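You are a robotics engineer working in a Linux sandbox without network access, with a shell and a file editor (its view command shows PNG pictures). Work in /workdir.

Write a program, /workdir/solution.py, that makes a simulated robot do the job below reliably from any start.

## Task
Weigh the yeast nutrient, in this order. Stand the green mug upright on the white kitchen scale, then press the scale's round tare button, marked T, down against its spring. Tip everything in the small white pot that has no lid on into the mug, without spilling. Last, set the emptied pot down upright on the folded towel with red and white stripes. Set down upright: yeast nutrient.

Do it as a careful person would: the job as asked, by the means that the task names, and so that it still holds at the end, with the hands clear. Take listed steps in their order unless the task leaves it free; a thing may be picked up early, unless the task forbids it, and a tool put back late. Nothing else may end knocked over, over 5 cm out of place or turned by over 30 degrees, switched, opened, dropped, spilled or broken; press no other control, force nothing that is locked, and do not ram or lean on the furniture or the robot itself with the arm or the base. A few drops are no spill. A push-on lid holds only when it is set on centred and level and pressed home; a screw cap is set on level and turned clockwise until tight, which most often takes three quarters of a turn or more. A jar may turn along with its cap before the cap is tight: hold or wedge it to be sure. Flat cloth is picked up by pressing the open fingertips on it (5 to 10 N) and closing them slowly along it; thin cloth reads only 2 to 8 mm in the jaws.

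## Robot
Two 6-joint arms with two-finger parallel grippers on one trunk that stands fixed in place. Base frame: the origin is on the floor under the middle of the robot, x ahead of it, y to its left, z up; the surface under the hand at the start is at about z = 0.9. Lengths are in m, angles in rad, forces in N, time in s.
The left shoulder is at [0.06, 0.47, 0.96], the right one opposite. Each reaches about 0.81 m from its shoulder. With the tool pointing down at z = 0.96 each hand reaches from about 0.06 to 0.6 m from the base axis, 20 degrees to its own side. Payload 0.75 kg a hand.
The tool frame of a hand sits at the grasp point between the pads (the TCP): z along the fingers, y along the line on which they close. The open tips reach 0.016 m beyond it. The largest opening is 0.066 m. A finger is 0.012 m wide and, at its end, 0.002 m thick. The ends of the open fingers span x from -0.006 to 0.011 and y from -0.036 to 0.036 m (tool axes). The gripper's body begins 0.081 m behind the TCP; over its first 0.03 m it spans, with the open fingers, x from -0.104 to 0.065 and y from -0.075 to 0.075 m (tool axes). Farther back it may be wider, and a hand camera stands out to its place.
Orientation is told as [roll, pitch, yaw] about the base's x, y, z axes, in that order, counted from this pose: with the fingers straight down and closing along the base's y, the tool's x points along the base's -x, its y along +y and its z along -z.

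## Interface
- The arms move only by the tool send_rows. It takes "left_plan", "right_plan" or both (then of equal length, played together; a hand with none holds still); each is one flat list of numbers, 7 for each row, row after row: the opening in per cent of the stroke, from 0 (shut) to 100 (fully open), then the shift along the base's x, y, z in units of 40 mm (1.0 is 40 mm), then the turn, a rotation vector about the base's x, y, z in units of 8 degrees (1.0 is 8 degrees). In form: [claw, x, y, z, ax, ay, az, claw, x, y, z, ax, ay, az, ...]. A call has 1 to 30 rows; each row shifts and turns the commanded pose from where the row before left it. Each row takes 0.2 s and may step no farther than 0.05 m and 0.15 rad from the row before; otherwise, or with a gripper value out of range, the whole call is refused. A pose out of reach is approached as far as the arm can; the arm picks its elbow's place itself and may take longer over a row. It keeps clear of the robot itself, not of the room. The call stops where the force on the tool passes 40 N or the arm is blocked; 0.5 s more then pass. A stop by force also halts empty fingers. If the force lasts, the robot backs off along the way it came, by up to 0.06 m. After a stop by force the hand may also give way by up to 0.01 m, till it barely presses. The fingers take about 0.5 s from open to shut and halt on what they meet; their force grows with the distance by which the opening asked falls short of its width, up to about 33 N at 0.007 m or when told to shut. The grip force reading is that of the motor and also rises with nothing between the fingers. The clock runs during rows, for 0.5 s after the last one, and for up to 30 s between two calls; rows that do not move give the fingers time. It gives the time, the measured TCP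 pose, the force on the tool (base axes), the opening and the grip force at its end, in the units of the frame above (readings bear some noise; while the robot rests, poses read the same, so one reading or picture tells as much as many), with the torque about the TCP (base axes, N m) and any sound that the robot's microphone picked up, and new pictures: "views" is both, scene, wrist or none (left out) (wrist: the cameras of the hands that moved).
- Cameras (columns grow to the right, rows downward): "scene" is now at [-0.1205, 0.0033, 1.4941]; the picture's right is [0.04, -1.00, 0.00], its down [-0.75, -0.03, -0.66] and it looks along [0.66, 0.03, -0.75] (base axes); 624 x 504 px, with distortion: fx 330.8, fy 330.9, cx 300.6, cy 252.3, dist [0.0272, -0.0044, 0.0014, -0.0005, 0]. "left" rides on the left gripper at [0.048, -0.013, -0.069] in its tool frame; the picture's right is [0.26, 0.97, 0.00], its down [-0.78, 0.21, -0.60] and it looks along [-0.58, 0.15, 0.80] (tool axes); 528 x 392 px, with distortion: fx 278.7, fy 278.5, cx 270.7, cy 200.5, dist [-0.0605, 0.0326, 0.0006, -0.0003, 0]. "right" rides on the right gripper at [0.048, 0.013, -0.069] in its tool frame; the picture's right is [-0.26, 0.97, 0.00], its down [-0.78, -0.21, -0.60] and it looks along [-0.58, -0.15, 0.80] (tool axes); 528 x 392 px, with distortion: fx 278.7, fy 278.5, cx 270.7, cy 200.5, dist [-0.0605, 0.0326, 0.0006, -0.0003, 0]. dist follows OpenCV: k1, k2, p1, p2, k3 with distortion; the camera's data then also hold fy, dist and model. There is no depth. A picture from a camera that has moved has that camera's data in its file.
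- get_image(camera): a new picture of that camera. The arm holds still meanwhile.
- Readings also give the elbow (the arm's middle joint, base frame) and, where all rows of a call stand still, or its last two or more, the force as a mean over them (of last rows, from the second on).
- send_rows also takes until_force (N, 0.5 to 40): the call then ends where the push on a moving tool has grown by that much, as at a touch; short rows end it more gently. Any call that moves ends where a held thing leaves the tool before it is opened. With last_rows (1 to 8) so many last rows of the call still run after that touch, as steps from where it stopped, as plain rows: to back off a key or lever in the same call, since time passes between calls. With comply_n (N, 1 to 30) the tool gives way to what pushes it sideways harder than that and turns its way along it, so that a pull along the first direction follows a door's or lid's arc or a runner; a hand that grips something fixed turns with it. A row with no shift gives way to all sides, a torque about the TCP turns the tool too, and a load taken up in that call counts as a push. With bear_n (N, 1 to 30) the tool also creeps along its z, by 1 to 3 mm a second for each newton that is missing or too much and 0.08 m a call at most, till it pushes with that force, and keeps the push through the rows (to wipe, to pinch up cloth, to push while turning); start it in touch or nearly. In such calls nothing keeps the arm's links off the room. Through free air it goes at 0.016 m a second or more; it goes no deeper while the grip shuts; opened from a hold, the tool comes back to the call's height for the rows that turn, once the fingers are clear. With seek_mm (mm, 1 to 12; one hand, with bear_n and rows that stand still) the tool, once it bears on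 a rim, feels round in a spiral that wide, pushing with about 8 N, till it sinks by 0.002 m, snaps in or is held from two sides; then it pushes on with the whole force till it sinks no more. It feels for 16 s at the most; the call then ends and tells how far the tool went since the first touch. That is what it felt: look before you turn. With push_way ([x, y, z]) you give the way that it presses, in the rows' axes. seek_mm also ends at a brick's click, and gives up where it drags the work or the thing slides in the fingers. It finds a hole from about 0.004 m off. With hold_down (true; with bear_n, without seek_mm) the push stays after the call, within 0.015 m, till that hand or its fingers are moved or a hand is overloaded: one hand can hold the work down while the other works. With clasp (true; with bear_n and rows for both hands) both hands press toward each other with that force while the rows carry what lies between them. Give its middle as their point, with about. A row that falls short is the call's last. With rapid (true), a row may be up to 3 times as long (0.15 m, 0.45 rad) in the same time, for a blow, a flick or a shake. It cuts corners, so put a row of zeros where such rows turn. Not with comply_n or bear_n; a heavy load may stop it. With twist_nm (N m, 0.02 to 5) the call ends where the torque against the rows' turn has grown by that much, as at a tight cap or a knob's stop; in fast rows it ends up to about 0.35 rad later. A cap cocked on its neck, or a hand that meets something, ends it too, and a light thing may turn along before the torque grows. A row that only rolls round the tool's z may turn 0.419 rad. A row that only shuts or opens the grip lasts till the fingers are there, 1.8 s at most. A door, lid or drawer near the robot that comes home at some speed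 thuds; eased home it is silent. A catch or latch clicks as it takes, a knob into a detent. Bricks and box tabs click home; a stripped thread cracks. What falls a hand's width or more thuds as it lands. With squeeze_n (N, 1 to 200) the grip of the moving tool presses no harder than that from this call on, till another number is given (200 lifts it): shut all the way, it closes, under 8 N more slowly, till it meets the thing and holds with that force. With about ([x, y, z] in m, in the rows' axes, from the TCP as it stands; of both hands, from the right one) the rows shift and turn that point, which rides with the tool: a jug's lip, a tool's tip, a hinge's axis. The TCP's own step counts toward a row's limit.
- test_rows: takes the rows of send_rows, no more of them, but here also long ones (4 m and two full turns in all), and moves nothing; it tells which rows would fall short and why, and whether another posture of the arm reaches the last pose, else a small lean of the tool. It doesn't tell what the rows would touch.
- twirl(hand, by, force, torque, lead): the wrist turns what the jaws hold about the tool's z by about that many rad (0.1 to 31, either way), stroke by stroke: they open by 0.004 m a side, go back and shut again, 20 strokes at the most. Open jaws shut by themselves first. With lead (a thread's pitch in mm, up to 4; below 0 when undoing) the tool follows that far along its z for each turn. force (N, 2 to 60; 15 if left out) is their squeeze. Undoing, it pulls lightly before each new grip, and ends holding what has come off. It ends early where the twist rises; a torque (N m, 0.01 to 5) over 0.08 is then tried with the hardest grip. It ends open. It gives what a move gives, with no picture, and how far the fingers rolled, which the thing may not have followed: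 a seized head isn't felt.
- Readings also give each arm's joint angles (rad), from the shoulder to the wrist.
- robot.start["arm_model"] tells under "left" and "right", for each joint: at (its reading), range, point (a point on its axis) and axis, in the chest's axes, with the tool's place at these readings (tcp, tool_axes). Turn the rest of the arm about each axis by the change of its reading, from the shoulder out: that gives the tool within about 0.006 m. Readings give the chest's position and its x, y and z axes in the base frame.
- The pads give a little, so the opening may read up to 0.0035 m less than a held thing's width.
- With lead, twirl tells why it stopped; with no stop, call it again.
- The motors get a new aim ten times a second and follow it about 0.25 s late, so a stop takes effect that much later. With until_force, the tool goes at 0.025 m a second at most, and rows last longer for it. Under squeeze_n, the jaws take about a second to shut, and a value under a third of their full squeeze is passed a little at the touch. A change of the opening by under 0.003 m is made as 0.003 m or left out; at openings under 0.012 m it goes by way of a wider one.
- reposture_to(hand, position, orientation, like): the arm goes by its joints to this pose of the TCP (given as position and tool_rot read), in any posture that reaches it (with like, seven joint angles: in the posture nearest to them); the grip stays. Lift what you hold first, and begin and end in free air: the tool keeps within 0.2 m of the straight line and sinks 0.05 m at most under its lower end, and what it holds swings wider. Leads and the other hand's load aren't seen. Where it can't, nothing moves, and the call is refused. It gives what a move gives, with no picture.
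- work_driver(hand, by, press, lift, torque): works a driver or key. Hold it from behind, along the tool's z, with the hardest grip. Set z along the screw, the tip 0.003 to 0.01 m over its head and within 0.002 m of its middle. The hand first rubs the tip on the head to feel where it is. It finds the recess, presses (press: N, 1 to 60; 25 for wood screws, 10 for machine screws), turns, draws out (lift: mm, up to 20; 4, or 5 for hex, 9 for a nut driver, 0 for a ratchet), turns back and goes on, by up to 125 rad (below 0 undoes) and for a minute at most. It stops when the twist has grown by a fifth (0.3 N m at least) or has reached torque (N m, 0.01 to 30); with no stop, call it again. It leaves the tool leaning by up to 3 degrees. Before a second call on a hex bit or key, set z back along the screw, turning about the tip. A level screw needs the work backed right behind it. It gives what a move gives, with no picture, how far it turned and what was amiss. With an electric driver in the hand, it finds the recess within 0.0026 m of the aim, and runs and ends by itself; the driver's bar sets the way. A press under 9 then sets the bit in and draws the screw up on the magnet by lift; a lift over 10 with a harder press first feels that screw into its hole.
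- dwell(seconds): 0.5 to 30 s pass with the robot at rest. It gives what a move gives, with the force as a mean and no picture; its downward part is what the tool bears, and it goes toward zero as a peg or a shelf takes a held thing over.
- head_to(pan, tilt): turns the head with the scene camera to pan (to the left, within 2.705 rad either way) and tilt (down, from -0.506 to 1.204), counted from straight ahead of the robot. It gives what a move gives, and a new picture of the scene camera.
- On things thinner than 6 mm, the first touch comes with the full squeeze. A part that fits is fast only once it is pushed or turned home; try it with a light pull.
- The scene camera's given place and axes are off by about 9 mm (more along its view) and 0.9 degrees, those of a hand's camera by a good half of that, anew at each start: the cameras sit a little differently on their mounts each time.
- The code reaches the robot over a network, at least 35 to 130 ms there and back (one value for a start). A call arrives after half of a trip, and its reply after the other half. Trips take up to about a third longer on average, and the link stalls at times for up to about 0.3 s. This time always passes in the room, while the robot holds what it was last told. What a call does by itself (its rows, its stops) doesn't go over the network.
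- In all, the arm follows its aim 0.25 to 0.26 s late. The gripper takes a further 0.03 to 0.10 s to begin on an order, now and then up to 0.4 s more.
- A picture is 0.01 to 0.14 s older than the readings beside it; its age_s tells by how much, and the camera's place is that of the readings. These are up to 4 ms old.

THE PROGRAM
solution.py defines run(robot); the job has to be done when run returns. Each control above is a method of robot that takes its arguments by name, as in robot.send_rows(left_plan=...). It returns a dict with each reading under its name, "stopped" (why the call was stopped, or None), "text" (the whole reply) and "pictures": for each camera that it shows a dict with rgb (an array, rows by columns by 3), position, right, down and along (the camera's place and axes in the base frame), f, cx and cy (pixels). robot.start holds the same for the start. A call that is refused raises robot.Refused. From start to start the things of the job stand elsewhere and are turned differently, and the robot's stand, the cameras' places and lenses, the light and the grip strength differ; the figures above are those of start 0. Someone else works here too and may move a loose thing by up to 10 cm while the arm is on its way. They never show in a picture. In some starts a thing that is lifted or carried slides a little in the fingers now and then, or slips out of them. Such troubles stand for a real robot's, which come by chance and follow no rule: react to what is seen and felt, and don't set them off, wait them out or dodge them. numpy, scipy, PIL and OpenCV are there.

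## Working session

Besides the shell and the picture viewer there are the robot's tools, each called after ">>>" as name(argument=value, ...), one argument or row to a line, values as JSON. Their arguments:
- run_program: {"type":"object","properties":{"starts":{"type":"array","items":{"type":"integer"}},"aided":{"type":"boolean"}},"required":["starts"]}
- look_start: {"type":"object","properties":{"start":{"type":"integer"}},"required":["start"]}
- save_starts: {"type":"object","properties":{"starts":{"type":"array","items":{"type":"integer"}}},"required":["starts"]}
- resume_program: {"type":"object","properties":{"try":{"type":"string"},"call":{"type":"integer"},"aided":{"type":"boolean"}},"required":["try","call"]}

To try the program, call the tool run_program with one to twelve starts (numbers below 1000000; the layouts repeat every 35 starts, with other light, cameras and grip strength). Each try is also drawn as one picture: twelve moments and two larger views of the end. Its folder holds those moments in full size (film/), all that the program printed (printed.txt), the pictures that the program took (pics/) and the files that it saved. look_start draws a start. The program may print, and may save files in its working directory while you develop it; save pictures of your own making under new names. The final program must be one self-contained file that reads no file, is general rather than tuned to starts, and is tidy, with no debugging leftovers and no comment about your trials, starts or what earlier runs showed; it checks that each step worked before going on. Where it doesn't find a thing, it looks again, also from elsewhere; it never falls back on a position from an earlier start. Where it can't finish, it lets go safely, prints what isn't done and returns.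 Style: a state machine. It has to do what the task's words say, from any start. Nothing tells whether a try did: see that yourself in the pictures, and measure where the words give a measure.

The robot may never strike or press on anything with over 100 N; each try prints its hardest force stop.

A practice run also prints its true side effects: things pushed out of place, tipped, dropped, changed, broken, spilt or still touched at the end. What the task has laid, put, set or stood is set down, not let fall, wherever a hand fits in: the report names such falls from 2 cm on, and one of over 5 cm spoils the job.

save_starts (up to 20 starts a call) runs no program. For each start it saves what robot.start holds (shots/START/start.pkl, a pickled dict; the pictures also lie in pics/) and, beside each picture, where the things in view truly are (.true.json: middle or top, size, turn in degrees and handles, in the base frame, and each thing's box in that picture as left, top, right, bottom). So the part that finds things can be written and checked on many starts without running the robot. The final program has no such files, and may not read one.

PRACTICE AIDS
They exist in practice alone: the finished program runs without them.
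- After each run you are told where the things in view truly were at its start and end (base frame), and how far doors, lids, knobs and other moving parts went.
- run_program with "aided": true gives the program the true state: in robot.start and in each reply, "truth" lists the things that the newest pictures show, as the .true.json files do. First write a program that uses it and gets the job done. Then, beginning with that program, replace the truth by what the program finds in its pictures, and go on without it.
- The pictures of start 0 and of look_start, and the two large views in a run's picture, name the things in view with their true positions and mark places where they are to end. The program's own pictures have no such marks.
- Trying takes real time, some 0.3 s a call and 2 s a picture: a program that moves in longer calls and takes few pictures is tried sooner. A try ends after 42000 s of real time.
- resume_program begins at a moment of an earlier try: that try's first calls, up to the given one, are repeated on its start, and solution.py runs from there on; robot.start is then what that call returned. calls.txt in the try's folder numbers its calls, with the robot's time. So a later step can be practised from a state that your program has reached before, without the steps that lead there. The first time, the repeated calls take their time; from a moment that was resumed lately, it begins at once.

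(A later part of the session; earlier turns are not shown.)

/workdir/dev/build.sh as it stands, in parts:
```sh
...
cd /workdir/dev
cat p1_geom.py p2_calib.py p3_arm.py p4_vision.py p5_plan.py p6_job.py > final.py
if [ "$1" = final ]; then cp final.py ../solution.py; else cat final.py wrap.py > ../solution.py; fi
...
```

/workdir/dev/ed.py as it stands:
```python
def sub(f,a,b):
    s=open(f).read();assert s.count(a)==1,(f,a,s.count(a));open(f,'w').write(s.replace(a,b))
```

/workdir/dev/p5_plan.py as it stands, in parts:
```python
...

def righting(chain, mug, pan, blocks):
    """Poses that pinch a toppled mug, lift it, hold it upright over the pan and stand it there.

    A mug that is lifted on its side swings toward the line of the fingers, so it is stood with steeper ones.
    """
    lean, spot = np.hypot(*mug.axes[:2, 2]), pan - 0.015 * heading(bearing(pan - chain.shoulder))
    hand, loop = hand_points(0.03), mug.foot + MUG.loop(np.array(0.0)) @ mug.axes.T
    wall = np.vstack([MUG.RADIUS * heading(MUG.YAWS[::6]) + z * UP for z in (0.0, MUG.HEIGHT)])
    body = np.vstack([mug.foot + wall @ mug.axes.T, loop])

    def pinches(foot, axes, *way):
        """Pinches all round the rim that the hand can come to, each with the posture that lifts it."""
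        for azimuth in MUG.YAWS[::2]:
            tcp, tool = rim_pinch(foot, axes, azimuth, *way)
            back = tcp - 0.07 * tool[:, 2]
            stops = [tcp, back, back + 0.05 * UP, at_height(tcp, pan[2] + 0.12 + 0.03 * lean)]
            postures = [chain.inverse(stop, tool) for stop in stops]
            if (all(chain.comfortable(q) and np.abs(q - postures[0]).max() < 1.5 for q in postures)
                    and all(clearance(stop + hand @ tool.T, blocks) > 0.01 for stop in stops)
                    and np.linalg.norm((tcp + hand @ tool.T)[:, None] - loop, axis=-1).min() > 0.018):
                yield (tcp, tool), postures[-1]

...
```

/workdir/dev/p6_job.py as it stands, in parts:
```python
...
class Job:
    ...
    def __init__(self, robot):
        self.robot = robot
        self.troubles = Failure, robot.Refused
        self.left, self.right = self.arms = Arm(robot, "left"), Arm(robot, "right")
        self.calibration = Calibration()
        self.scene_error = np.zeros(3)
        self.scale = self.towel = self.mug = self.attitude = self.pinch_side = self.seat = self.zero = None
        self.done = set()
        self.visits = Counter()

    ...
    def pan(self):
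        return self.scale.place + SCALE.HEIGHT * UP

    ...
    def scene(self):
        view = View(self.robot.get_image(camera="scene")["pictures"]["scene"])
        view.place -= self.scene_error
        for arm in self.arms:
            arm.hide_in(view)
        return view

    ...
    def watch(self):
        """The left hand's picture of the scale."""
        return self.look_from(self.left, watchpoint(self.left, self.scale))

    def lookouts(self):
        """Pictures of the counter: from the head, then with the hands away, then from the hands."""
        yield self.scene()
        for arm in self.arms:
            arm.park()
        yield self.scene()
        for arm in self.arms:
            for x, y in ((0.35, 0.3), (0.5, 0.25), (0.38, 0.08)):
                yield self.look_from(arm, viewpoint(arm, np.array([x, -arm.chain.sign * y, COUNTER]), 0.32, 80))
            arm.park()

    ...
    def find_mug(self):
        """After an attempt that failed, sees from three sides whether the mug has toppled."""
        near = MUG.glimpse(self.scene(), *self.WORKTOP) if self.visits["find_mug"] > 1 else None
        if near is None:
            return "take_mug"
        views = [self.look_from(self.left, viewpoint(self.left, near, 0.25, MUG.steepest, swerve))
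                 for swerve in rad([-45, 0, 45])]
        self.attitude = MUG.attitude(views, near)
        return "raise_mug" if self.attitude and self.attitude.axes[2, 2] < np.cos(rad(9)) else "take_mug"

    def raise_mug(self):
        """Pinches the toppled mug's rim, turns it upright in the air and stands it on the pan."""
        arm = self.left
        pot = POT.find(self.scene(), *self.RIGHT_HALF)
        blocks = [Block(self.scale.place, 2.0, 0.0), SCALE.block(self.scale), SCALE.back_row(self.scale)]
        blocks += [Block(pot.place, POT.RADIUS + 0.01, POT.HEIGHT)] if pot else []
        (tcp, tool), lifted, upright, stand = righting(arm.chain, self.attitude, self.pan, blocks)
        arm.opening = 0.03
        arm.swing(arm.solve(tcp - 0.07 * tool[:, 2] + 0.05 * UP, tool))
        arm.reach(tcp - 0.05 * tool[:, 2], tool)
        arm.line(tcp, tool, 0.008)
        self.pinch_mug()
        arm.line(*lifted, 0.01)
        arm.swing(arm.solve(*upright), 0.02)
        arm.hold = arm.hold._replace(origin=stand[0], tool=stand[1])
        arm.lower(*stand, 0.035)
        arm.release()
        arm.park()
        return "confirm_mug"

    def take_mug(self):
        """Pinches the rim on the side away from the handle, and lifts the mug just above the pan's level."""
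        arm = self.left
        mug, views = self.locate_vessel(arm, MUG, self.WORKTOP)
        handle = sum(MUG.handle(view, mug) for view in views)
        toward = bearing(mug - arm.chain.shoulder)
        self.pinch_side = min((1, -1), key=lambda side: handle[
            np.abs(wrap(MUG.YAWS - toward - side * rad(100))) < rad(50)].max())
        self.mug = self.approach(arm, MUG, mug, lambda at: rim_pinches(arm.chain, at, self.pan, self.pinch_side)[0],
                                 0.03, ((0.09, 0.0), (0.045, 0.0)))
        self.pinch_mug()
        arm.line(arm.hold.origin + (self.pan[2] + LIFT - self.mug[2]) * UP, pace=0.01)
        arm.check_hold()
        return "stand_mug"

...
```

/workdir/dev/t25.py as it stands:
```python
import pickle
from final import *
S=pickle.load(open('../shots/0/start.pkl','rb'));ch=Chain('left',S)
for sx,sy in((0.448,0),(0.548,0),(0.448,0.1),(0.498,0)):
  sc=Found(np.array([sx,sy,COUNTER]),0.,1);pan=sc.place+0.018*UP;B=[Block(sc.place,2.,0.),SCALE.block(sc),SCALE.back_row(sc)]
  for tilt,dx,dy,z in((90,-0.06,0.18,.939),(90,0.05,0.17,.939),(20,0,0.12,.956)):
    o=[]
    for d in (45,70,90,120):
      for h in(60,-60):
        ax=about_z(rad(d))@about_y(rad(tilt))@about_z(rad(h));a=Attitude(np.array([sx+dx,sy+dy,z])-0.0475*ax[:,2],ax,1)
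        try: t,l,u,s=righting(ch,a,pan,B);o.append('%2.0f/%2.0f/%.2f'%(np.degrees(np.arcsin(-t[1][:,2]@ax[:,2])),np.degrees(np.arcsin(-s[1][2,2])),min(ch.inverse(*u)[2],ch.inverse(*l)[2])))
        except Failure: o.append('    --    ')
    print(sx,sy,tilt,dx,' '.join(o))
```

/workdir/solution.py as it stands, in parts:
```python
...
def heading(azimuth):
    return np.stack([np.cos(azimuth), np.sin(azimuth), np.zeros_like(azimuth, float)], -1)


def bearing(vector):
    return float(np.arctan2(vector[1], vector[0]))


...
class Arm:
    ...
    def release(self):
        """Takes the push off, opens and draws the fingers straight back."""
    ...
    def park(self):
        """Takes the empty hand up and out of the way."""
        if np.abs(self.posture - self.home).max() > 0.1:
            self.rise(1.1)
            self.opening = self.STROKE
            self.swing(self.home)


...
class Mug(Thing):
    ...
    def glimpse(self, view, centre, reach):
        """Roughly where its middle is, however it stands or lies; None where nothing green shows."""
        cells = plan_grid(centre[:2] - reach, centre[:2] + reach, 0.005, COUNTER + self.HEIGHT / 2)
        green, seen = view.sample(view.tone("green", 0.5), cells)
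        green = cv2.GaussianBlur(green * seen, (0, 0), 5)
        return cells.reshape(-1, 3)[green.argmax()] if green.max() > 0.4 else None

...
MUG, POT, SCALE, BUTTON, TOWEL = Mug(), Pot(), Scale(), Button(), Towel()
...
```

```bash
cd /workdir/dev; cat > e17.py <<'EOF'
from ed import sub
sub('p5_plan.py','''def righting(chain, mug, pan, blocks):
    """Poses that pinch a toppled mug, lift it, hold it upright over the pan and stand it there.
''','''def righting(chain, mug, spot, blocks):
    """Poses that pinch a toppled mug, lift it, hold it upright over a spot and stand it there.
''')
sub('p5_plan.py','''    lean, spot = np.hypot(*mug.axes[:2, 2]), pan - 0.015 * heading(bearing(pan - chain.shoulder))
''','''    lean = np.hypot(*mug.axes[:2, 2])
''')
sub('p5_plan.py','pan[2] + 0.12 + 0.03 * lean','COUNTER + 0.125 + 0.035 * lean')
sub('p6_job.py','turns it upright in the air and stands it on the pan."""','turns it upright in the air and stands it where it was first seen."""')
sub('p6_job.py','righting(arm.chain, self.attitude, self.pan, blocks)','righting(arm.chain, self.attitude, self.mug_home, blocks)')
sub('p6_job.py','''        arm.park()
        return "confirm_mug"
''','''        arm.park()
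        return "find_mug"
''')
sub('p6_job.py','''        arm.release()
        return "confirm_mug"

    def confirm_mug(self):
        view = self.watch()
''','''        arm.release()
        view = self.watch()
''')
sub('p6_job.py','''        near = MUG.glimpse(self.scene(), *self.WORKTOP) if self.visits["find_mug"] > 1 else None
''','''        near = None if self.mug_home is None else MUG.glimpse(self.scene(), *self.WORKTOP)
''')
sub('p6_job.py','''        """After an attempt that failed, sees''','''        """Once the hand has been at the mug, sees''')
sub('p6_job.py','''        handle = sum(MUG.handle(view, mug) for view in views)
''','''        if self.mug_home is None:
            self.mug_home = mug
        handle = sum(MUG.handle(view, mug) for view in views)
''')
sub('p6_job.py','''        self.scale = self.towel = self.mug = self.attitude = self.pinch_side = self.seat = self.zero = None
''','''        self.scale = self.towel = self.seat = self.zero = None
        self.mug = self.mug_home = self.attitude = self.pinch_side = None
''')
sub('wrap.py',' confirm_mug','')
EOF
python3 e17.py; ./build.sh; sed -i 's/righting(ch,a,pan,B)/righting(ch,a,np.array([sx+0.03,sy+0.17,COUNTER]),B)/' t25.py; python3 t25.py;  (cat inj_edge.py; echo "DROPS=2;RANGE=(0.008,0.030);DRAG=1;COLLECT=False") >> ../solution.py; python3 -m py_compile ../solution.py
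```

```text
1407 final.py
0.448 0 90 -0.06 52/67/1.16 58/73/1.13 58/73/0.94 58/73/1.13 58/73/1.01 58/73/1.13 58/73/0.94 58/73/1.09
0.448 0 90 0.05     --         --     46/61/1.29 58/73/1.09 58/73/0.94 58/73/1.09 58/73/0.94 58/73/1.09
0.448 0 20 0 58/63/1.18 58/63/1.40 58/63/0.95 58/63/1.10 58/63/1.34 58/63/1.10 58/63/1.20 40/45/1.06
0.548 0 90 -0.06 40/55/0.94 40/55/0.94 40/55/0.94 40/55/0.94 40/55/0.94 40/55/0.97 40/55/0.97 40/55/0.97
0.548 0 90 0.05     --         --     40/55/0.94 40/55/0.94 40/55/0.94 40/55/0.94 40/55/0.97 40/55/0.97
0.548 0 20 0 52/57/0.97 58/63/0.91 58/63/0.91 58/63/0.91 58/63/0.91 58/63/0.91 58/63/0.91     --    
0.448 0.1 90 -0.06 52/67/1.43 52/67/1.43 58/73/1.14 58/73/1.40 58/73/1.21 58/73/1.40 58/73/1.26 58/73/1.37
0.448 0.1 90 0.05     --         --     46/61/1.45 58/73/1.28 58/73/1.07 58/73/1.40 58/73/1.21 58/73/1.37
0.448 0.1 20 0 58/63/1.51 58/63/1.63 58/63/0.98 58/63/1.31 58/63/1.09 58/63/1.22 58/63/1.47 58/63/0.98
0.498 0 90 -0.06 46/61/1.06 46/61/1.06 52/67/0.96 52/67/1.00 52/67/0.96 52/67/0.96 52/67/0.96 52/67/0.96
0.498 0 90 0.05     --         --     46/61/1.06 46/61/1.06 52/67/0.96 52/67/0.96 52/67/0.96 52/67/0.96
0.498 0 20 0 58/63/1.05 58/63/1.17 58/63/1.01 58/63/0.94 58/63/1.12 58/63/0.94 58/63/0.94     --    
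```

```bash
cd /workdir/dev; ls; cat build.sh; cat inj_edge.py; wc -l p*.py; tail -5 ../solution.py
```

```text
a1.py
a2.py
a3.py
a4.py
a5.py
a6.py
a7.py
a8.py
att.pkl
ba.py
ba_004_start0.pkl
ba_004_start35.pkl
ba_004_start70.pkl
brief.sh
build.sh
core0.py
crop.py
design.py
e1.py
e10.py
e11.py
e12.py
e13.py
e14.py
e15.py
e16.py
e17.py
e2.py
e3.py
e4.py
e5.py
e6.py
e7.py
e8.py
e9.py
ed.py
final.py
gauge.py
gt_004_start0.pkl
gt_004_start35.pkl
gt_004_start70.pkl
held.pkl
inhand.py
inj_edge.py
inject.py
insides.py
lay.py
lib.py
lying.py
mkinject.py
movers.py
multi.py
p1_geom.py
p2_calib.py
p3_arm.py
p4_vision.py
p5_plan.py
p6_job.py
p6_old.py
plot.py
sheet.py
sheet0.png
sheet1.png
sheet2.png
sheet3.png
show.py
t1.py
t10.py
t11.py
t12.py
t13.py
t14.py
t15.py
t16.py
t17.py
t18.py
t19.py
t2.py
t20.py
t21.py
t22.py
t23.py
t24.py
t25.py
t3.py
t4.py
t5.py
t6.py
t7.py
t8.py
t9.py
t_cal.py
util.py
v14
v18
wrap.py
z.png
z1.png
z2.png
z3.png
zoom.py
#!/bin/sh
cd /workdir/dev
cat p1_geom.py p2_calib.py p3_arm.py p4_vision.py p5_plan.py p6_job.py > final.py
if [ "$1" = final ]; then cp final.py ../solution.py; else cat final.py wrap.py > ../solution.py; fi
python3 -m py_compile ../solution.py && wc -l final.py

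# ---- injected slips of the mug near the scale's edge
_f4=Arm.follow;_JOB=[];_N=[0]
_init=Job.__init__
def _init2(self,robot): _init(self,robot);_JOB.append(self)
Job.__init__=_init2
def _mug(robot): return next((t for t in robot.last.get('truth',[]) if t['name']=='mug'),None)
def _follow4(self,postures,*a,**k):
    job=_JOB[0]
    if _STATE[0]!='stand_mug' or not self.holding() or len(postures)<12 or _N[0]>=DROPS: return _f4(self,postures,*a,**k)
    rng=np.random.default_rng(int(self.robot.start['pictures']['scene']['f']*100)+_N[0])
    want=rng.uniform(*RANGE);centre=self.hold.tool.T@(job.mug-self.hold.origin)
    d=np.array([beside((lambda p,r:p+r@centre)(*self.chain.forward(q)),SCALE.block(job.scale)) for q in postures])
    if d[0]<want or d[-1]>0: return _f4(self,postures,*a,**k)
    i=max(1,int(np.argmax(d<want)));_N[0]+=1
    _f4(self,postures[:i]);o=self.opening;self.opening=0.012
    self.send([q-self.errors[:6]+self.command-self.read for q in postures[i:i+DRAG]]+[postures[i+DRAG-1]-self.errors[:6]+self.command-self.read]*2)
    self.opening=o;self.send(4*[self.command]);print(f'drop at {d[i-1]*1000:.0f}',end=' ')
    raise Failure('injected')
Arm.follow=_follow4
_take=Job.find_mug
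def _take2(self):
    if _N[0]:
        self.scene();m=_mug(self.robot);print('tilt',m.get('tilt'),m['centre'])
        if m.get('tilt',0)>5 and COLLECT:
            for sw in (0,-45,45):
                try: self.look_from(self.left,viewpoint(self.left,np.array(m['centre']),0.25,70,rad(sw)))
                except Failure as e: dbg('no view',sw)
            raise KeyError('collected')
    return _take(self)
Job.find_mug=_take2
def _tare2(self): raise KeyError('mug stands')
Job.tare=_tare2
  247 p1_geom.py
   89 p2_calib.py
  193 p3_arm.py
  321 p4_vision.py
  147 p5_plan.py
  410 p6_job.py
  370 p6_old.py
   15 plot.py
 1792 total
    return _take(self)
Job.find_mug=_take2
def _tare2(self): raise KeyError('mug stands')
Job.tare=_tare2
DROPS=2;RANGE=(0.008,0.030);DRAG=1;COLLECT=False
```

```bash
cd /workdir/dev; cat p6_job.py
```

```text
# ---------------------------------------------------------------- the job

class Job:
    """The state machine: each state does one step, checks it and names the next state.

    After a failure it clears the hands and goes on with the first goal that isn't reached.
    """

    GOALS = {"arms": ("calibrate", "calibrate the arms"),
             "scale": ("survey", "find the scale"),
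             "mug": ("find_mug", "stand the green mug on the scale"),
             "tare": ("tare", "press the tare button"),
             "pour": ("take_pot", "tip the pot into the mug"),
             "pot": ("take_pot", "set the pot down on the striped towel")}
    TRIES = 8

    POSTURES = [[0.3, -0.4, 1.9, 0.1, 1.2, -1.3], [1.2, 0.6, 0.7, -1.1, 1.5, -1.1], [0.9, 0.0, 1.6, 1.0, 0.6, 0.2],
                [1.0, 0.2, 1.3, -0.4, 1.4, 1.7], [0.3, 0.2, 1.3, 0.9, 1.5, 1.6]]
    MORE_POSTURES = [[0.8, 0.5, 0.8, -0.2, 1.4, -1.8], [1.2, -0.1, 1.8, -1.2, 1.3, -1.3],
                     [1.0, 0.5, 0.8, -0.7, 1.9, 1.1]]
    WORKTOP = np.array([0.48, 0.0, COUNTER]), (0.3, 0.5)
    RIGHT_HALF = np.array([0.46, -0.15, COUNTER]), (0.3, 0.3)

    def __init__(self, robot):
        self.robot = robot
        self.troubles = Failure, robot.Refused
        self.left, self.right = self.arms = Arm(robot, "left"), Arm(robot, "right")
        self.calibration = Calibration()
        self.scene_error = np.zeros(3)
        self.scale = self.towel = self.seat = self.zero = None
        self.mug = self.mug_home = self.attitude = self.pinch_side = None
        self.done = set()
        self.visits = Counter()

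    def run(self):
        state = self.pending()
        while state and self.visits[state] < self.TRIES:
            self.visits[state] += 1
            try:
                state = getattr(self, state)()
            except self.troubles as trouble:
                print(f"{state}: {trouble}")
                self.clear_hands()
                state = self.pending()
        self.clear_hands()
        missing = [text for goal, (_, text) in self.GOALS.items() if goal not in self.done]
        print("Not done: " + "; ".join(missing) if missing else "Done.")

    def pending(self):
        return next((state for goal, (state, _) in self.GOALS.items() if goal not in self.done), None)

    def clear_hands(self):
        """Puts back whatever is still held and takes the hands away."""
        for arm in self.arms:
            for action in (arm.put_back, arm.release, arm.park):
                for _ in range(3):
                    try:
                        action()
                        break
                    except self.troubles as trouble:
                        print(f"clearing the hands: {trouble}")

    @property
    def pan(self):
        return self.scale.place + SCALE.HEIGHT * UP

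    # -- looking

    def scene(self):
        view = View(self.robot.get_image(camera="scene")["pictures"]["scene"])
        view.place -= self.scene_error
        for arm in self.arms:
            arm.hide_in(view)
        return view

    def look(self, arm):
        view = arm.look()
        for other in self.arms:
            if other is not arm:
                other.hide_in(view)
        return view

    def look_from(self, arm, pose):
        posture = arm.solve(*pose)
        if np.abs(arm.posture - posture).max() > 0.05:
            if arm.tcp[2] < 1.05:
                arm.rise(1.08)
            arm.opening = arm.STROKE
            arm.swing(posture)
        return self.look(arm)

    def watch(self):
        """The left hand's picture of the scale."""
        return self.look_from(self.left, watchpoint(self.left, self.scale))

    def lookouts(self):
        """Pictures of the counter: from the head, then with the hands away, then from the hands."""
        yield self.scene()
        for arm in self.arms:
            arm.park()
        yield self.scene()
        for arm in self.arms:
            for x, y in ((0.35, 0.3), (0.5, 0.25), (0.38, 0.08)):
                yield self.look_from(arm, viewpoint(arm, np.array([x, -arm.chain.sign * y, COUNTER]), 0.32, 80))
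            arm.park()

    def locate(self, thing):
        """The pose of a flat thing on the counter."""
        for view in self.lookouts():
            found = thing.find(view, *self.WORKTOP)
            if found:
                return found
        raise Failure(f"the {thing.name} is not to be seen")

    def locate_vessel(self, arm, thing, area):
        """Looks down on each place that may hold the mug or the pot till one does; gives it and both pictures."""
        for view in self.lookouts():
            for guess in thing.candidates(view, *area, 4)[:2]:
                if guess.score > thing.sure and apart(guess.place, arm.chain.shoulder) < 0.76:
                    place, above = self.look_down(arm, thing, guess.place)
                    if place is not None:
                        return place, (view, above)
        raise Failure(f"no upright {thing.name} is to be seen")

    def look_down(self, arm, thing, near):
        """Where a thing stands near a place, on the counter, the scale or the towel (or None), and the picture."""
        view = self.look_from(arm, viewpoint(arm, near + 0.05 * UP, 0.22, thing.steepest))
        blocks = [SCALE.block(self.scale)] + ([TOWEL.block(self.towel)] if self.towel else [])
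        place, score = None, thing.certain
        for height in [0.0] + [block.height for block in blocks if beside(near, block) < 0.04]:
            found = thing.find(view, at_height(near, COUNTER + height), 0.04)
            if found and found.score > score and height == max(
                    [block.height for block in blocks if beside(found.place, block) <= 0], default=0.0):
                place, score = found.place, found.score
        return place, view

    def scale_moved(self, view, tolerance):
        """Whether a picture shows the scale elsewhere; if so, that is its place from now on."""
        found = SCALE.find(view, self.scale.place, 0.1, self.scale.yaw)
        moved = found is not None and apart(found.place, self.scale.place) > tolerance
        if moved:
            self.scale = found
        return moved

    def check_mug(self, view):
        """Measures the mug on the pan."""
        found = MUG.find(view, self.pan, 0.06)
        if found is None or apart(found.place, self.pan) > 0.035:
            self.done -= {"mug"} if "pour" in self.done else {"mug", "tare"}
            raise Failure("the mug doesn't stand on the middle of the pan")
        self.mug = found.place

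    def pinch_mug(self):
        self.left.take(Hold(MUG, (0.002, 0.018), 3.0, 0.028, self.left.tcp, self.left.tool))

    def measure_seat(self):
        arm = self.right
        view = arm.look()
        arm.check_hold()
        self.seat = POT.seat(view, arm.tcp, arm.tool, POT_SEAT) or self.seat

    def check_seat(self):
        """A pot that has slid far in the fingers, or hangs by its neck, has to be taken anew."""
        self.measure_seat()
        if self.right.width < 2 * POT.NECK + 0.002 or np.linalg.norm(self.seat.foot - POT_SEAT.foot) > 0.02:
            raise Failure("the pot has slid too far in the fingers")

    def display(self):
        ink = SCALE.ink(self.watch(), self.scale)
        if ink is None:
            raise Failure("the display is out of sight")
        return ink

    def approach(self, arm, thing, place, grasp, opening, stations):
        """Brings the open fingers round a thing by way of two stations, each given as (back, up).

        It sees at every stop that the thing is still there, and gives its place as last measured.
        """
        def station(back, up):
            tcp, tool = grasp(place)
            return tcp - back * tool[:, 2] + up * UP, tool

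        arm.opening = opening
        arm.swing(arm.solve(*station(*stations[0])))
        if thing.shown(self.look(arm), place) < 0.22:
            raise Failure(f"the {thing.name} has gone from its place")
        arm.reach(*station(*stations[1]))
        found = thing.find(self.look(arm), place, 0.03)
        if found is None or apart(found.place, place) > 0.012:
            raise Failure(f"the {thing.name} has gone from its place")
        place = found.place
        tcp, tool = station(0.0, 0.0)
        arm.reach(tcp, tool, 0.01)
        if np.linalg.norm(arm.tcp - tcp) > 0.006 or thing.shown(self.look(arm), place) < 0.12:
            arm.line(*station(*stations[1]), 0.01)
            raise Failure(f"the {thing.name} is not between the fingers")
        return place

    # -- states

    def calibrate(self):
        """Finds how far the arms and their cameras truly lie from their readings."""
        self.robot.head_to(pan=0.0, tilt=0.8)
        for arm in self.arms:
            for posture in self.POSTURES if self.visits["calibrate"] % 2 else self.MORE_POSTURES:
                arm.swing(np.array(posture))
                self.calibration.add(arm, arm.look())
            arm.swing(arm.home)
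        if min(self.calibration.linked(arm) for arm in self.arms) < 5 or self.calibration.solve() > 0.0006:
            raise Failure("the hands' pictures of the counter don't agree")
        self.done.add("arms")
        return "survey"

    def survey(self):
        """Measures the scale from close by, which also corrects the head's camera."""
        self.scale = self.locate(SCALE)
        close = SCALE.find(self.watch(), self.scale.place, 0.06, self.scale.yaw)
        if close is None:
            raise Failure("the hand's camera doesn't see the scale")
        self.scale = close
        self.left.park()
        far = SCALE.find(self.scene(), close.place, 0.06, close.yaw)
        if far:
            self.scene_error += far.place - close.place
        self.done.add("scale")
        return "find_mug"

    def find_mug(self):
        """Once the hand has been at the mug, sees from three sides whether the mug has toppled."""
        near = None if self.mug_home is None else MUG.glimpse(self.scene(), *self.WORKTOP)
        if near is None:
            return "take_mug"
        views = [self.look_from(self.left, viewpoint(self.left, near, 0.25, MUG.steepest, swerve))
                 for swerve in rad([-45, 0, 45])]
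        self.attitude = MUG.attitude(views, near)
        return "raise_mug" if self.attitude and self.attitude.axes[2, 2] < np.cos(rad(9)) else "take_mug"

    def raise_mug(self):
        """Pinches the toppled mug's rim, turns it upright in the air and stands it where it was first seen."""
        arm = self.left
        pot = POT.find(self.scene(), *self.RIGHT_HALF)
        blocks = [Block(self.scale.place, 2.0, 0.0), SCALE.block(self.scale), SCALE.back_row(self.scale)]
        blocks += [Block(pot.place, POT.RADIUS + 0.01, POT.HEIGHT)] if pot else []
        (tcp, tool), lifted, upright, stand = righting(arm.chain, self.attitude, self.mug_home, blocks)
        arm.opening = 0.03
        arm.swing(arm.solve(tcp - 0.07 * tool[:, 2] + 0.05 * UP, tool))
        arm.reach(tcp - 0.05 * tool[:, 2], tool)
        arm.line(tcp, tool, 0.008)
        self.pinch_mug()
        arm.line(*lifted, 0.01)
        arm.swing(arm.solve(*upright), 0.02)
        arm.hold = arm.hold._replace(origin=stand[0], tool=stand[1])
        arm.lower(*stand, 0.035)
        arm.release()
        arm.park()
        return "find_mug"

    def take_mug(self):
        """Pinches the rim on the side away from the handle, and lifts the mug just above the pan's level."""
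        arm = self.left
        mug, views = self.locate_vessel(arm, MUG, self.WORKTOP)
        if self.mug_home is None:
            self.mug_home = mug
        handle = sum(MUG.handle(view, mug) for view in views)
        toward = bearing(mug - arm.chain.shoulder)
        self.pinch_side = min((1, -1), key=lambda side: handle[
            np.abs(wrap(MUG.YAWS - toward - side * rad(100))) < rad(50)].max())
        self.mug = self.approach(arm, MUG, mug, lambda at: rim_pinches(arm.chain, at, self.pan, self.pinch_side)[0],
                                 0.03, ((0.09, 0.0), (0.045, 0.0)))
        self.pinch_mug()
        arm.line(arm.hold.origin + (self.pan[2] + LIFT - self.mug[2]) * UP, pace=0.01)
        arm.check_hold()
        return "stand_mug"

    def stand_mug(self):
        arm = self.left
        for _ in range(3):
            tcp, tool = rim_pinches(arm.chain, self.mug, self.pan, self.pinch_side)[1]
            arm.line(tcp + LIFT * UP, tool, 0.012)
            arm.check_hold()
            if not self.scale_moved(self.scene(), 0.02):
                break
        else:
            raise Failure("the scale doesn't stay in its place")
        arm.lower(tcp, tool)
        arm.release()
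        view = self.watch()
        self.scale_moved(view, 0.004)
        self.check_mug(view)
        self.done.add("mug")
        return self.pending()

    def tare(self):
        """Presses the button with the shut fingertips till it has clicked, and reads the display."""
        arm = self.right
        pot, _ = self.locate_vessel(arm, POT, self.RIGHT_HALF)
        self.check_mug(self.watch())
        button = SCALE.point(self.scale, SCALE.BUTTON)
        tcp, tool = button_press(arm.chain, button, MUG.blocks(self.mug) + [Block(pot, POT.RADIUS, POT.HEIGHT)])
        arm.opening = 0.0
        arm.swing(arm.solve(tcp - 0.12 * tool[:, 2], tool))
        for back, reach in ((0.08, 0.025), (0.035, 0.01)):
            arm.reach(tcp - back * tool[:, 2], tool)
            found = BUTTON.find(self.look(arm), button, reach)
            if found is None:
                raise Failure("the tare button is not to be seen")
            tcp, button = tcp + found.place - button, found.place
        arm.reach(tcp + 0.007 * UP, tool, 0.01, 0.0015)
        for depth in np.arange(0.004, 0.04, 0.004):
            clicked = "click" in arm.heard
            arm.line(tcp - depth * UP, tool, 0.005, free=False)
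            if clicked or apart(arm.tcp, tcp) > 0.007:
                break
        arm.line(tcp + 0.02 * UP, tool, 0.01, free=False)
        arm.line(tcp - 0.12 * tool[:, 2], tool)
        self.zero = self.display()
        if SCALE.figures(self.zero) != 1:
            raise Failure("the display doesn't show zero")
        self.done.add("tare")
        return "take_pot"

    def take_pot(self):
        arm = self.right
        arm.park()
        self.towel = self.locate(TOWEL)
        pot, _ = self.locate_vessel(arm, POT, self.RIGHT_HALF)
        blocks = MUG.blocks(self.mug) + [SCALE.block(self.scale), TOWEL.block(self.towel)]
        self.approach(arm, POT, pot, lambda at: pot_grasp(arm.chain, at, blocks), arm.STROKE,
                      ((0.07, 0.04), (0.055, 0.0)))
        arm.take(Hold(POT, (0.036, 0.052), 0.5, arm.STROKE, arm.tcp, arm.tool), squeeze_n=15)
        arm.line(arm.hold.origin + LIFT * UP, pace=0.01)
        self.seat = POT_SEAT
        self.check_seat()
        return "stand_pot" if "pour" in self.done else "pour"

    def pour(self):
        """Rolls the pot over the mug and rocks it there till the scale gains no more."""
        arm = self.right
        tcp, tool = pour_path(arm.chain, self.mug, self.seat)[0]
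        arm.rise(tcp[2] + LIFT)
        arm.line(tcp + LIFT * UP, tool)
        for _ in range(6):
            self.check_mug(self.watch())
            self.check_seat()
            path = pour_path(arm.chain, self.mug, self.seat)
            if np.linalg.norm(path[0][0] - arm.tcp) < 0.007:
                break
            arm.reach(*path[0])
        else:
            raise Failure("the pot doesn't come to rest over the mug")
        postures = [arm.solve(*pose) for pose in path]
        try:
            arm.follow([q for a, b in zip(postures, postures[1:]) for q in ((a + b) / 2, b)])
            self.robot.dwell(seconds=2.0)
            reading = self.display()
            for _ in range(4):
                arm.check_hold()
                arm.follow(postures[-2:-6:-1] + postures[-4:])
                self.robot.dwell(seconds=1.5)
                previous, reading = reading, self.display()
                if SCALE.change(reading, previous) < 0.4:
                    break
        finally:
            reached = int(np.abs(postures - arm.posture).sum(1).argmin())
            way_back = [(tcp + LIFT * UP, tool) for tcp, tool in path[reached::-1]]
            arm.line(*way_back[0])
            arm.follow([arm.solve(*pose) for pose in way_back])
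        arm.check_hold()
        if SCALE.change(reading, self.zero) < 0.4:
            raise Failure("the scale shows no gain")
        self.done.add("pour")
        return "stand_pot"

    def stand_pot(self):
        arm = self.right
        self.left.park()
        blocks = MUG.blocks(self.mug) + [SCALE.block(self.scale)]
        arm.rise(self.mug[2] + MUG.HEIGHT + 2 * LIFT)
        for _ in range(3):
            aimed_at = self.towel.place
            tcp, tool = pot_grasp(arm.chain, aimed_at + TOWEL.HEIGHT * UP, blocks)
            arm.line(at_height(tcp, arm.tcp[2]), tool)
            arm.line(tcp + LIFT * UP, tool)
            self.towel = TOWEL.find(self.scene(), aimed_at, 0.12)
            if self.towel is None:
                raise Failure("the towel has gone from its place")
            if apart(self.towel.place, aimed_at) < 0.025:
                break
        else:
            raise Failure("the towel doesn't stay in its place")
        self.measure_seat()
        arm.lower(tcp + tool @ (POT_SEAT.foot - self.seat.foot), tool)
        arm.release()
        return "review"

    def review(self):
        """Sees that the pot and the mug stand as they should."""
        self.right.park()
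        self.towel = self.locate(TOWEL)
        pot, _ = self.look_down(self.right, POT, self.towel.place)
        if pot is None or apart(pot, self.towel.place) > 0.04:
            raise Failure("the pot doesn't stand on the middle of the towel")
        self.done.add("pot")
        self.right.park()
        self.check_mug(self.watch())
        return None


def run(robot):
    Job(robot).run()
```

>>> run_program(
  starts=[113,119,121,122,123,117],
  aided=true,
)

```text
start 113: the program ran to its end; ended at 398 s after 178 calls; force stops 0; side effects: none; picture: runs/022_start113/film.png
truly, at the start (base frame, m): mug middle [0.365, 0.191, 0.947], turned 145.0 degrees; kitchen scale pan top [0.448, 0.0, 0.918], turned -90.0 degrees; kitchen scale tare button middle [0.344, -0.055, 0.919], slid to -0.0 (shut 0.0, open 0.002); yeast nutrient pot middle [0.249, -0.125, 0.93], turned -86.0 degrees; folded tea towel middle [0.511, -0.239, 0.908], turned -180.0 degrees; tea towel middle [0.45, 0.432, 0.903], its own corners [[0.275, 0.534, 0.901], [0.278, 0.529, 0.903], [0.284, 0.531, 0.904], [0.289, 0.531, 0.906]], 26% lying open; induction plate heat dial middle [0.619, -0.55, 0.937], turned to 210.0 degrees (shut 210.0, open 0.0)
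truly, at the end (base frame, m): mug middle [0.462, -0.007, 0.965], turned -37.0 degrees; kitchen scale tare button middle [0.344, -0.055, 0.919], slid to -0.0 (shut 0.0, open 0.002); yeast nutrient pot middle [0.249, -0.125, 0.93], turned -86.0 degrees; folded tea towel middle [0.511, -0.239, 0.908], turned -180.0 degrees; kitchen scale middle [0.43, 0.0, 0.909], turned -90.0 degrees; tea towel middle [0.45, 0.432, 0.903], its own corners [[0.275, 0.534, 0.901], [0.278, 0.529, 0.903], [0.284, 0.531, 0.904], [0.289, 0.531, 0.906]], 26% lying open; induction plate heat dial middle [0.619, -0.55, 0.937], turned to 210.0 degrees (shut 210.0, open 0.0); measuring jug middle [0.7, 0.315, 0.972], turned -90.0 degrees
truly, parts that move: kitchen scale tare button slides from 0 (shut) to 2 (open) mm: -0 at the start, -0 to -0 on the way, -0 at the end; induction plate heat dial turns from 210 (shut) to 0 (open) degrees: 210 at the start, 210 to 210 on the way, 210 at the end; kettle switch turns from 0 (shut) to 14 (open) degrees: 0 at the start, 0 to 0 on the way, 0 at the end; kettle lid turns from 0 (shut) to 82 (open) degrees: -0 at the start, -0 to -0 on the way, -0 at the end; narrow top drawer slides from 0 (shut) to 420 (open) mm: 0 at the start, 0 to 0 on the way, 0 at the end
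drop at 22 stand_mug: injected
tilt 89 [0.425, 0.187, 0.931]
tilt 0 [0.371, 0.193, 0.947]
drop at 17 stand_mug: injected
tilt 89 [0.368, 0.167, 0.931]
tilt 0 [0.403, 0.169, 0.947]
EXC KeyError: 'mug stands'

start 119: the program ran to its end; ended at 393 s after 178 calls; force stops 0; side effects: none; picture: runs/022_start119/film.png
truly, at the start (base frame, m): mug middle [0.402, 0.192, 0.947], turned -75.0 degrees; kitchen scale pan top [0.448, 0.0, 0.918], turned -90.0 degrees; kitchen scale tare button middle [0.344, -0.055, 0.919], slid to -0.0 (shut 0.0, open 0.002); yeast nutrient pot middle [0.361, -0.182, 0.93], turned 117.0 degrees; folded tea towel middle [0.54, -0.21, 0.908], turned -90.0 degrees; tea towel middle [0.45, 0.432, 0.903], its own corners [[0.275, 0.534, 0.901], [0.278, 0.529, 0.903], [0.284, 0.531, 0.904], [0.289, 0.531, 0.906]], 26% lying open; induction plate heat dial middle [0.619, -0.55, 0.937], turned to 210.0 degrees (shut 210.0, open 0.0)
truly, at the end (base frame, m): mug middle [0.447, -0.018, 0.965], turned -87.0 degrees; kitchen scale pan top [0.448, 0.0, 0.918], turned -90.0 degrees; kitchen scale tare button middle [0.344, -0.055, 0.919], slid to -0.0 (shut 0.0, open 0.002); yeast nutrient pot middle [0.361, -0.182, 0.93], turned 117.0 degrees; folded tea towel middle [0.54, -0.21, 0.908], turned -90.0 degrees; kitchen scale middle [0.43, 0.0, 0.909], turned -90.0 degrees; tea towel middle [0.45, 0.432, 0.903], its own corners [[0.275, 0.534, 0.901], [0.278, 0.529, 0.903], [0.284, 0.531, 0.904], [0.289, 0.531, 0.906]], 26% lying open; induction plate heat dial middle [0.619, -0.55, 0.937], turned to 210.0 degrees (shut 210.0, open 0.0); measuring jug middle [0.7, 0.315, 0.972], turned -90.0 degrees
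truly, parts that move: kitchen scale tare button slides from 0 (shut) to 2 (open) mm: -0 at the start, -0 to -0 on the way, -0 at the end; induction plate heat dial turns from 210 (shut) to 0 (open) degrees: 210 at the start, 210 to 210 on the way, 210 at the end; kettle switch turns from 0 (shut) to 14 (open) degrees: 0 at the start, 0 to 0 on the way, 0 at the end; kettle lid turns from 0 (shut) to 82 (open) degrees: -0 at the start, -0 to -0 on the way, -0 at the end; narrow top drawer slides from 0 (shut) to 420 (open) mm: 0 at the start, 0 to 0 on the way, 0 at the end
drop at 20 stand_mug: injected
tilt 21 [0.426, 0.103, 0.962]
tilt 0 [0.411, 0.197, 0.947]
drop at 35 stand_mug: injected
tilt 18 [0.431, 0.11, 0.96]
tilt 0 [0.403, 0.187, 0.947]
EXC KeyError: 'mug stands'

start 121: the program ran to its end; ended at 230 s after 108 calls; force stops 0; side effects: none; picture: runs/022_start121/film.png
truly, at the start (base frame, m): mug middle [0.368, 0.246, 0.947], turned 179.0 degrees; kitchen scale pan top [0.448, 0.1, 0.918], turned -90.0 degrees; kitchen scale tare button middle [0.344, 0.045, 0.919], slid to -0.0 (shut 0.0, open 0.002); yeast nutrient pot middle [0.328, -0.197, 0.93], turned 61.0 degrees; folded tea towel middle [0.489, -0.169, 0.908], turned -166.0 degrees; tea towel middle [0.45, 0.532, 0.903], its own corners [[0.275, 0.634, 0.901], [0.278, 0.629, 0.903], [0.284, 0.631, 0.904], [0.289, 0.631, 0.906]], 26% lying open; induction plate heat dial middle [0.619, -0.45, 0.937], turned to 210.0 degrees (shut 210.0, open 0.0); measuring jug middle [0.7, 0.415, 0.972], turned -90.0 degrees
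truly, at the end (base frame, m): mug middle [0.444, 0.089, 0.965], turned -146.0 degrees; kitchen scale pan top [0.448, 0.098, 0.918], turned -91.0 degrees; kitchen scale tare button middle [0.344, 0.044, 0.919], slid to -0.0 (shut 0.0, open 0.002); yeast nutrient pot middle [0.328, -0.197, 0.93], turned 61.0 degrees; folded tea towel middle [0.489, -0.169, 0.908], turned -166.0 degrees; kitchen scale middle [0.43, 0.098, 0.909], turned -91.0 degrees; tea towel middle [0.45, 0.532, 0.903], its own corners [[0.275, 0.634, 0.901], [0.278, 0.629, 0.903], [0.284, 0.631, 0.904], [0.289, 0.631, 0.906]], 26% lying open; induction plate heat dial middle [0.619, -0.45, 0.937], turned to 210.0 degrees (shut 210.0, open 0.0)
truly, parts that move: kitchen scale tare button slides from 0 (shut) to 2 (open) mm: -0 at the start, -0 to -0 on the way, -0 at the end; induction plate heat dial turns from 210 (shut) to 0 (open) degrees: 210 at the start, 210 to 210 on the way, 210 at the end; kettle switch turns from 0 (shut) to 14 (open) degrees: 0 at the start, 0 to 0 on the way, 0 at the end; kettle lid turns from 0 (shut) to 82 (open) degrees: -0 at the start, -0 to -0 on the way, -0 at the end; narrow top drawer slides from 0 (shut) to 420 (open) mm: 0 at the start, 0 to 0 on the way, 0 at the end
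drop at 17 stand_mug: injected
clearing the hands: the left arm stopped: stopped in row 6 (left hand): the held thing left the tool; the commanded pose is now the measured one
tilt 0 [0.422, 0.225, 0.947]
drop at 18 stand_mug: injected
clearing the hands: the left arm stopped: stopped in row 6 (left hand): the held thing left the tool; the commanded pose is now the measured one
tilt 0 [0.462, 0.238, 0.947]
EXC KeyError: 'mug stands'

start 122: the program ran to its end; ended at 374 s after 167 calls; force stops 0; side effects: none; picture: runs/022_start122/film.png
truly, at the start (base frame, m): mug middle [0.479, 0.167, 0.947], turned -149.0 degrees; kitchen scale pan top [0.498, 0.0, 0.918], turned -90.0 degrees; kitchen scale tare button middle [0.394, -0.055, 0.919], slid to -0.0 (shut 0.0, open 0.002); yeast nutrient pot middle [0.4, -0.203, 0.93], turned -54.0 degrees; folded tea towel middle [0.608, -0.206, 0.908], turned -4.0 degrees; tea towel middle [0.5, 0.432, 0.903], its own corners [[0.325, 0.534, 0.901], [0.328, 0.529, 0.903], [0.334, 0.531, 0.904], [0.339, 0.531, 0.906]], 26% lying open; induction plate heat dial middle [0.669, -0.55, 0.937], turned to 210.0 degrees (shut 210.0, open 0.0)
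truly, at the end (base frame, m): mug middle [0.507, -0.022, 0.965], turned -81.0 degrees; kitchen scale pan top [0.498, 0.0, 0.918], turned -90.0 degrees; kitchen scale tare button middle [0.394, -0.055, 0.919], slid to -0.0 (shut 0.0, open 0.002); yeast nutrient pot middle [0.4, -0.203, 0.93], turned -54.0 degrees; folded tea towel middle [0.608, -0.206, 0.908], turned -4.0 degrees; kitchen scale middle [0.48, 0.0, 0.909], turned -90.0 degrees; tea towel middle [0.5, 0.432, 0.903], its own corners [[0.325, 0.534, 0.901], [0.328, 0.529, 0.903], [0.334, 0.531, 0.904], [0.339, 0.531, 0.906]], 26% lying open; induction plate heat dial middle [0.669, -0.55, 0.937], turned to 210.0 degrees (shut 210.0, open 0.0)
truly, parts that move: kitchen scale tare button slides from 0 (shut) to 2 (open) mm: -0 at the start, -0 to -0 on the way, -0 at the end; induction plate heat dial turns from 210 (shut) to 0 (open) degrees: 210 at the start, 210 to 210 on the way, 210 at the end; kettle switch turns from 0 (shut) to 14 (open) degrees: 0 at the start, 0 to 0 on the way, 0 at the end; narrow top drawer slides from 0 (shut) to 420 (open) mm: 0 at the start, 0 to 0 on the way, 0 at the end; kettle lid turns from 0 (shut) to 82 (open) degrees: -0 at the start, -0 to -0 on the way, -0 at the end
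drop at 30 stand_mug: injected
tilt 89 [0.414, 0.14, 0.931]
tilt 0 [0.485, 0.131, 0.947]
drop at 23 stand_mug: injected
tilt 18 [0.49, 0.108, 0.96]
tilt 0 [0.502, 0.161, 0.947]
EXC KeyError: 'mug stands'

start 123: the program ran to its end; ended at 384 s after 170 calls; force stops 0; side effects: none; picture: runs/022_start123/film.png
truly, at the start (base frame, m): mug middle [0.53, 0.27, 0.947], turned 118.0 degrees; kitchen scale pan top [0.498, 0.05, 0.918], turned -90.0 degrees; kitchen scale tare button middle [0.394, -0.005, 0.919], slid to -0.0 (shut 0.0, open 0.002); yeast nutrient pot middle [0.308, -0.025, 0.93], turned 170.0 degrees; folded tea towel middle [0.477, -0.175, 0.908], turned -162.0 degrees; tea towel middle [0.5, 0.482, 0.903], its own corners [[0.325, 0.584, 0.901], [0.328, 0.579, 0.903], [0.334, 0.581, 0.904], [0.339, 0.581, 0.906]], 26% lying open; induction plate heat dial middle [0.669, -0.5, 0.937], turned to 210.0 degrees (shut 210.0, open 0.0)
truly, at the end (base frame, m): mug middle [0.514, 0.039, 0.965], turned -34.0 degrees; kitchen scale pan top [0.498, 0.05, 0.918], turned -90.0 degrees; kitchen scale tare button middle [0.394, -0.005, 0.919], slid to -0.0 (shut 0.0, open 0.002); yeast nutrient pot middle [0.308, -0.025, 0.93], turned 170.0 degrees; folded tea towel middle [0.477, -0.175, 0.908], turned -162.0 degrees; kitchen scale middle [0.48, 0.05, 0.909], turned -90.0 degrees; tea towel middle [0.5, 0.482, 0.903], its own corners [[0.325, 0.584, 0.901], [0.328, 0.579, 0.903], [0.334, 0.581, 0.904], [0.339, 0.581, 0.906]], 26% lying open; induction plate heat dial middle [0.669, -0.5, 0.937], turned to 210.0 degrees (shut 210.0, open 0.0)
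truly, parts that move: kitchen scale tare button slides from 0 (shut) to 2 (open) mm: -0 at the start, -0 to -0 on the way, -0 at the end; induction plate heat dial turns from 210 (shut) to 0 (open) degrees: 210 at the start, 210 to 210 on the way, 210 at the end; kettle switch turns from 0 (shut) to 14 (open) degrees: 0 at the start, 0 to 0 on the way, 0 at the end; narrow top drawer slides from 0 (shut) to 420 (open) mm: 0 at the start, 0 to 0 on the way, 0 at the end; kettle lid turns from 0 (shut) to 82 (open) degrees: -0 at the start, -0 to -0 on the way, -0 at the end
drop at 30 stand_mug: injected
tilt 89 [0.536, 0.232, 0.931]
tilt 0 [0.558, 0.269, 0.947]
drop at 18 stand_mug: injected
clearing the hands: the left arm stopped: stopped in row 5 (left hand): the held thing left the tool; the commanded pose is now the measured one
tilt 89 [0.498, 0.208, 0.931]
tilt 0 [0.574, 0.28, 0.947]
EXC KeyError: 'mug stands'

start 117: the program ran to its end; ended at 287 s after 130 calls; force stops 0; side effects: mug tipped; picture: runs/022_start117/film.png
truly, at the start (base frame, m): mug middle [0.578, 0.162, 0.947], turned -79.0 degrees; kitchen scale pan top [0.548, 0.0, 0.918], turned -90.0 degrees; kitchen scale tare button middle [0.444, -0.055, 0.919], slid to -0.0 (shut 0.0, open 0.002); yeast nutrient pot middle [0.359, -0.189, 0.93], turned -137.0 degrees; folded tea towel middle [0.576, -0.266, 0.908], turned -26.0 degrees; tea towel middle [0.55, 0.432, 0.903], its own corners [[0.375, 0.534, 0.901], [0.378, 0.529, 0.903], [0.384, 0.531, 0.904], [0.389, 0.531, 0.906]], 26% lying open
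truly, at the end (base frame, m): mug middle [0.705, 0.156, 0.931], turned -30.0 degrees; kitchen scale pan top [0.548, 0.0, 0.918], turned -90.0 degrees; kitchen scale tare button middle [0.444, -0.055, 0.919], slid to -0.0 (shut 0.0, open 0.002); yeast nutrient pot middle [0.359, -0.189, 0.93], turned -137.0 degrees; folded tea towel middle [0.576, -0.266, 0.908], turned -26.0 degrees; tea towel middle [0.55, 0.432, 0.903], its own corners [[0.375, 0.534, 0.901], [0.378, 0.529, 0.903], [0.384, 0.531, 0.904], [0.389, 0.531, 0.906]], 26% lying open
truly, parts that move: kitchen scale tare button slides from 0 (shut) to 2 (open) mm: -0 at the start, -0 to -0 on the way, -0 at the end; narrow top drawer slides from 0 (shut) to 420 (open) mm: 0 at the start, 0 to 0 on the way, 0 at the end; induction plate heat dial turns from 210 (shut) to 0 (open) degrees: 210 at the start, 210 to 210 on the way, 210 at the end; kettle switch turns from 0 (shut) to 14 (open) degrees: 0 at the start, 0 to 0 on the way, 0 at the end; kettle lid turns from 0 (shut) to 82 (open) degrees: -0 at the start, -0 to -0 on the way, -0 at the end
take_mug: the green mug has gone from its place
drop at 30 stand_mug: injected
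tilt 89 [0.705, 0.156, 0.931]
raise_mug: the toppled mug is out of reach
tilt 89 [0.705, 0.156, 0.931]
raise_mug: the toppled mug is out of reach
tilt 89 [0.705, 0.156, 0.931]
raise_mug: the toppled mug is out of reach
tilt 89 [0.705, 0.156, 0.931]
raise_mug: the toppled mug is out of reach
tilt 89 [0.705, 0.156, 0.931]
raise_mug: the toppled mug is out of reach
tilt 89 [0.705, 0.156, 0.931]
raise_mug: the toppled mug is out of reach
Not done: stand the green mug on the scale; press the tare button; tip the pot into the mug; set the pot down on the striped towel
```

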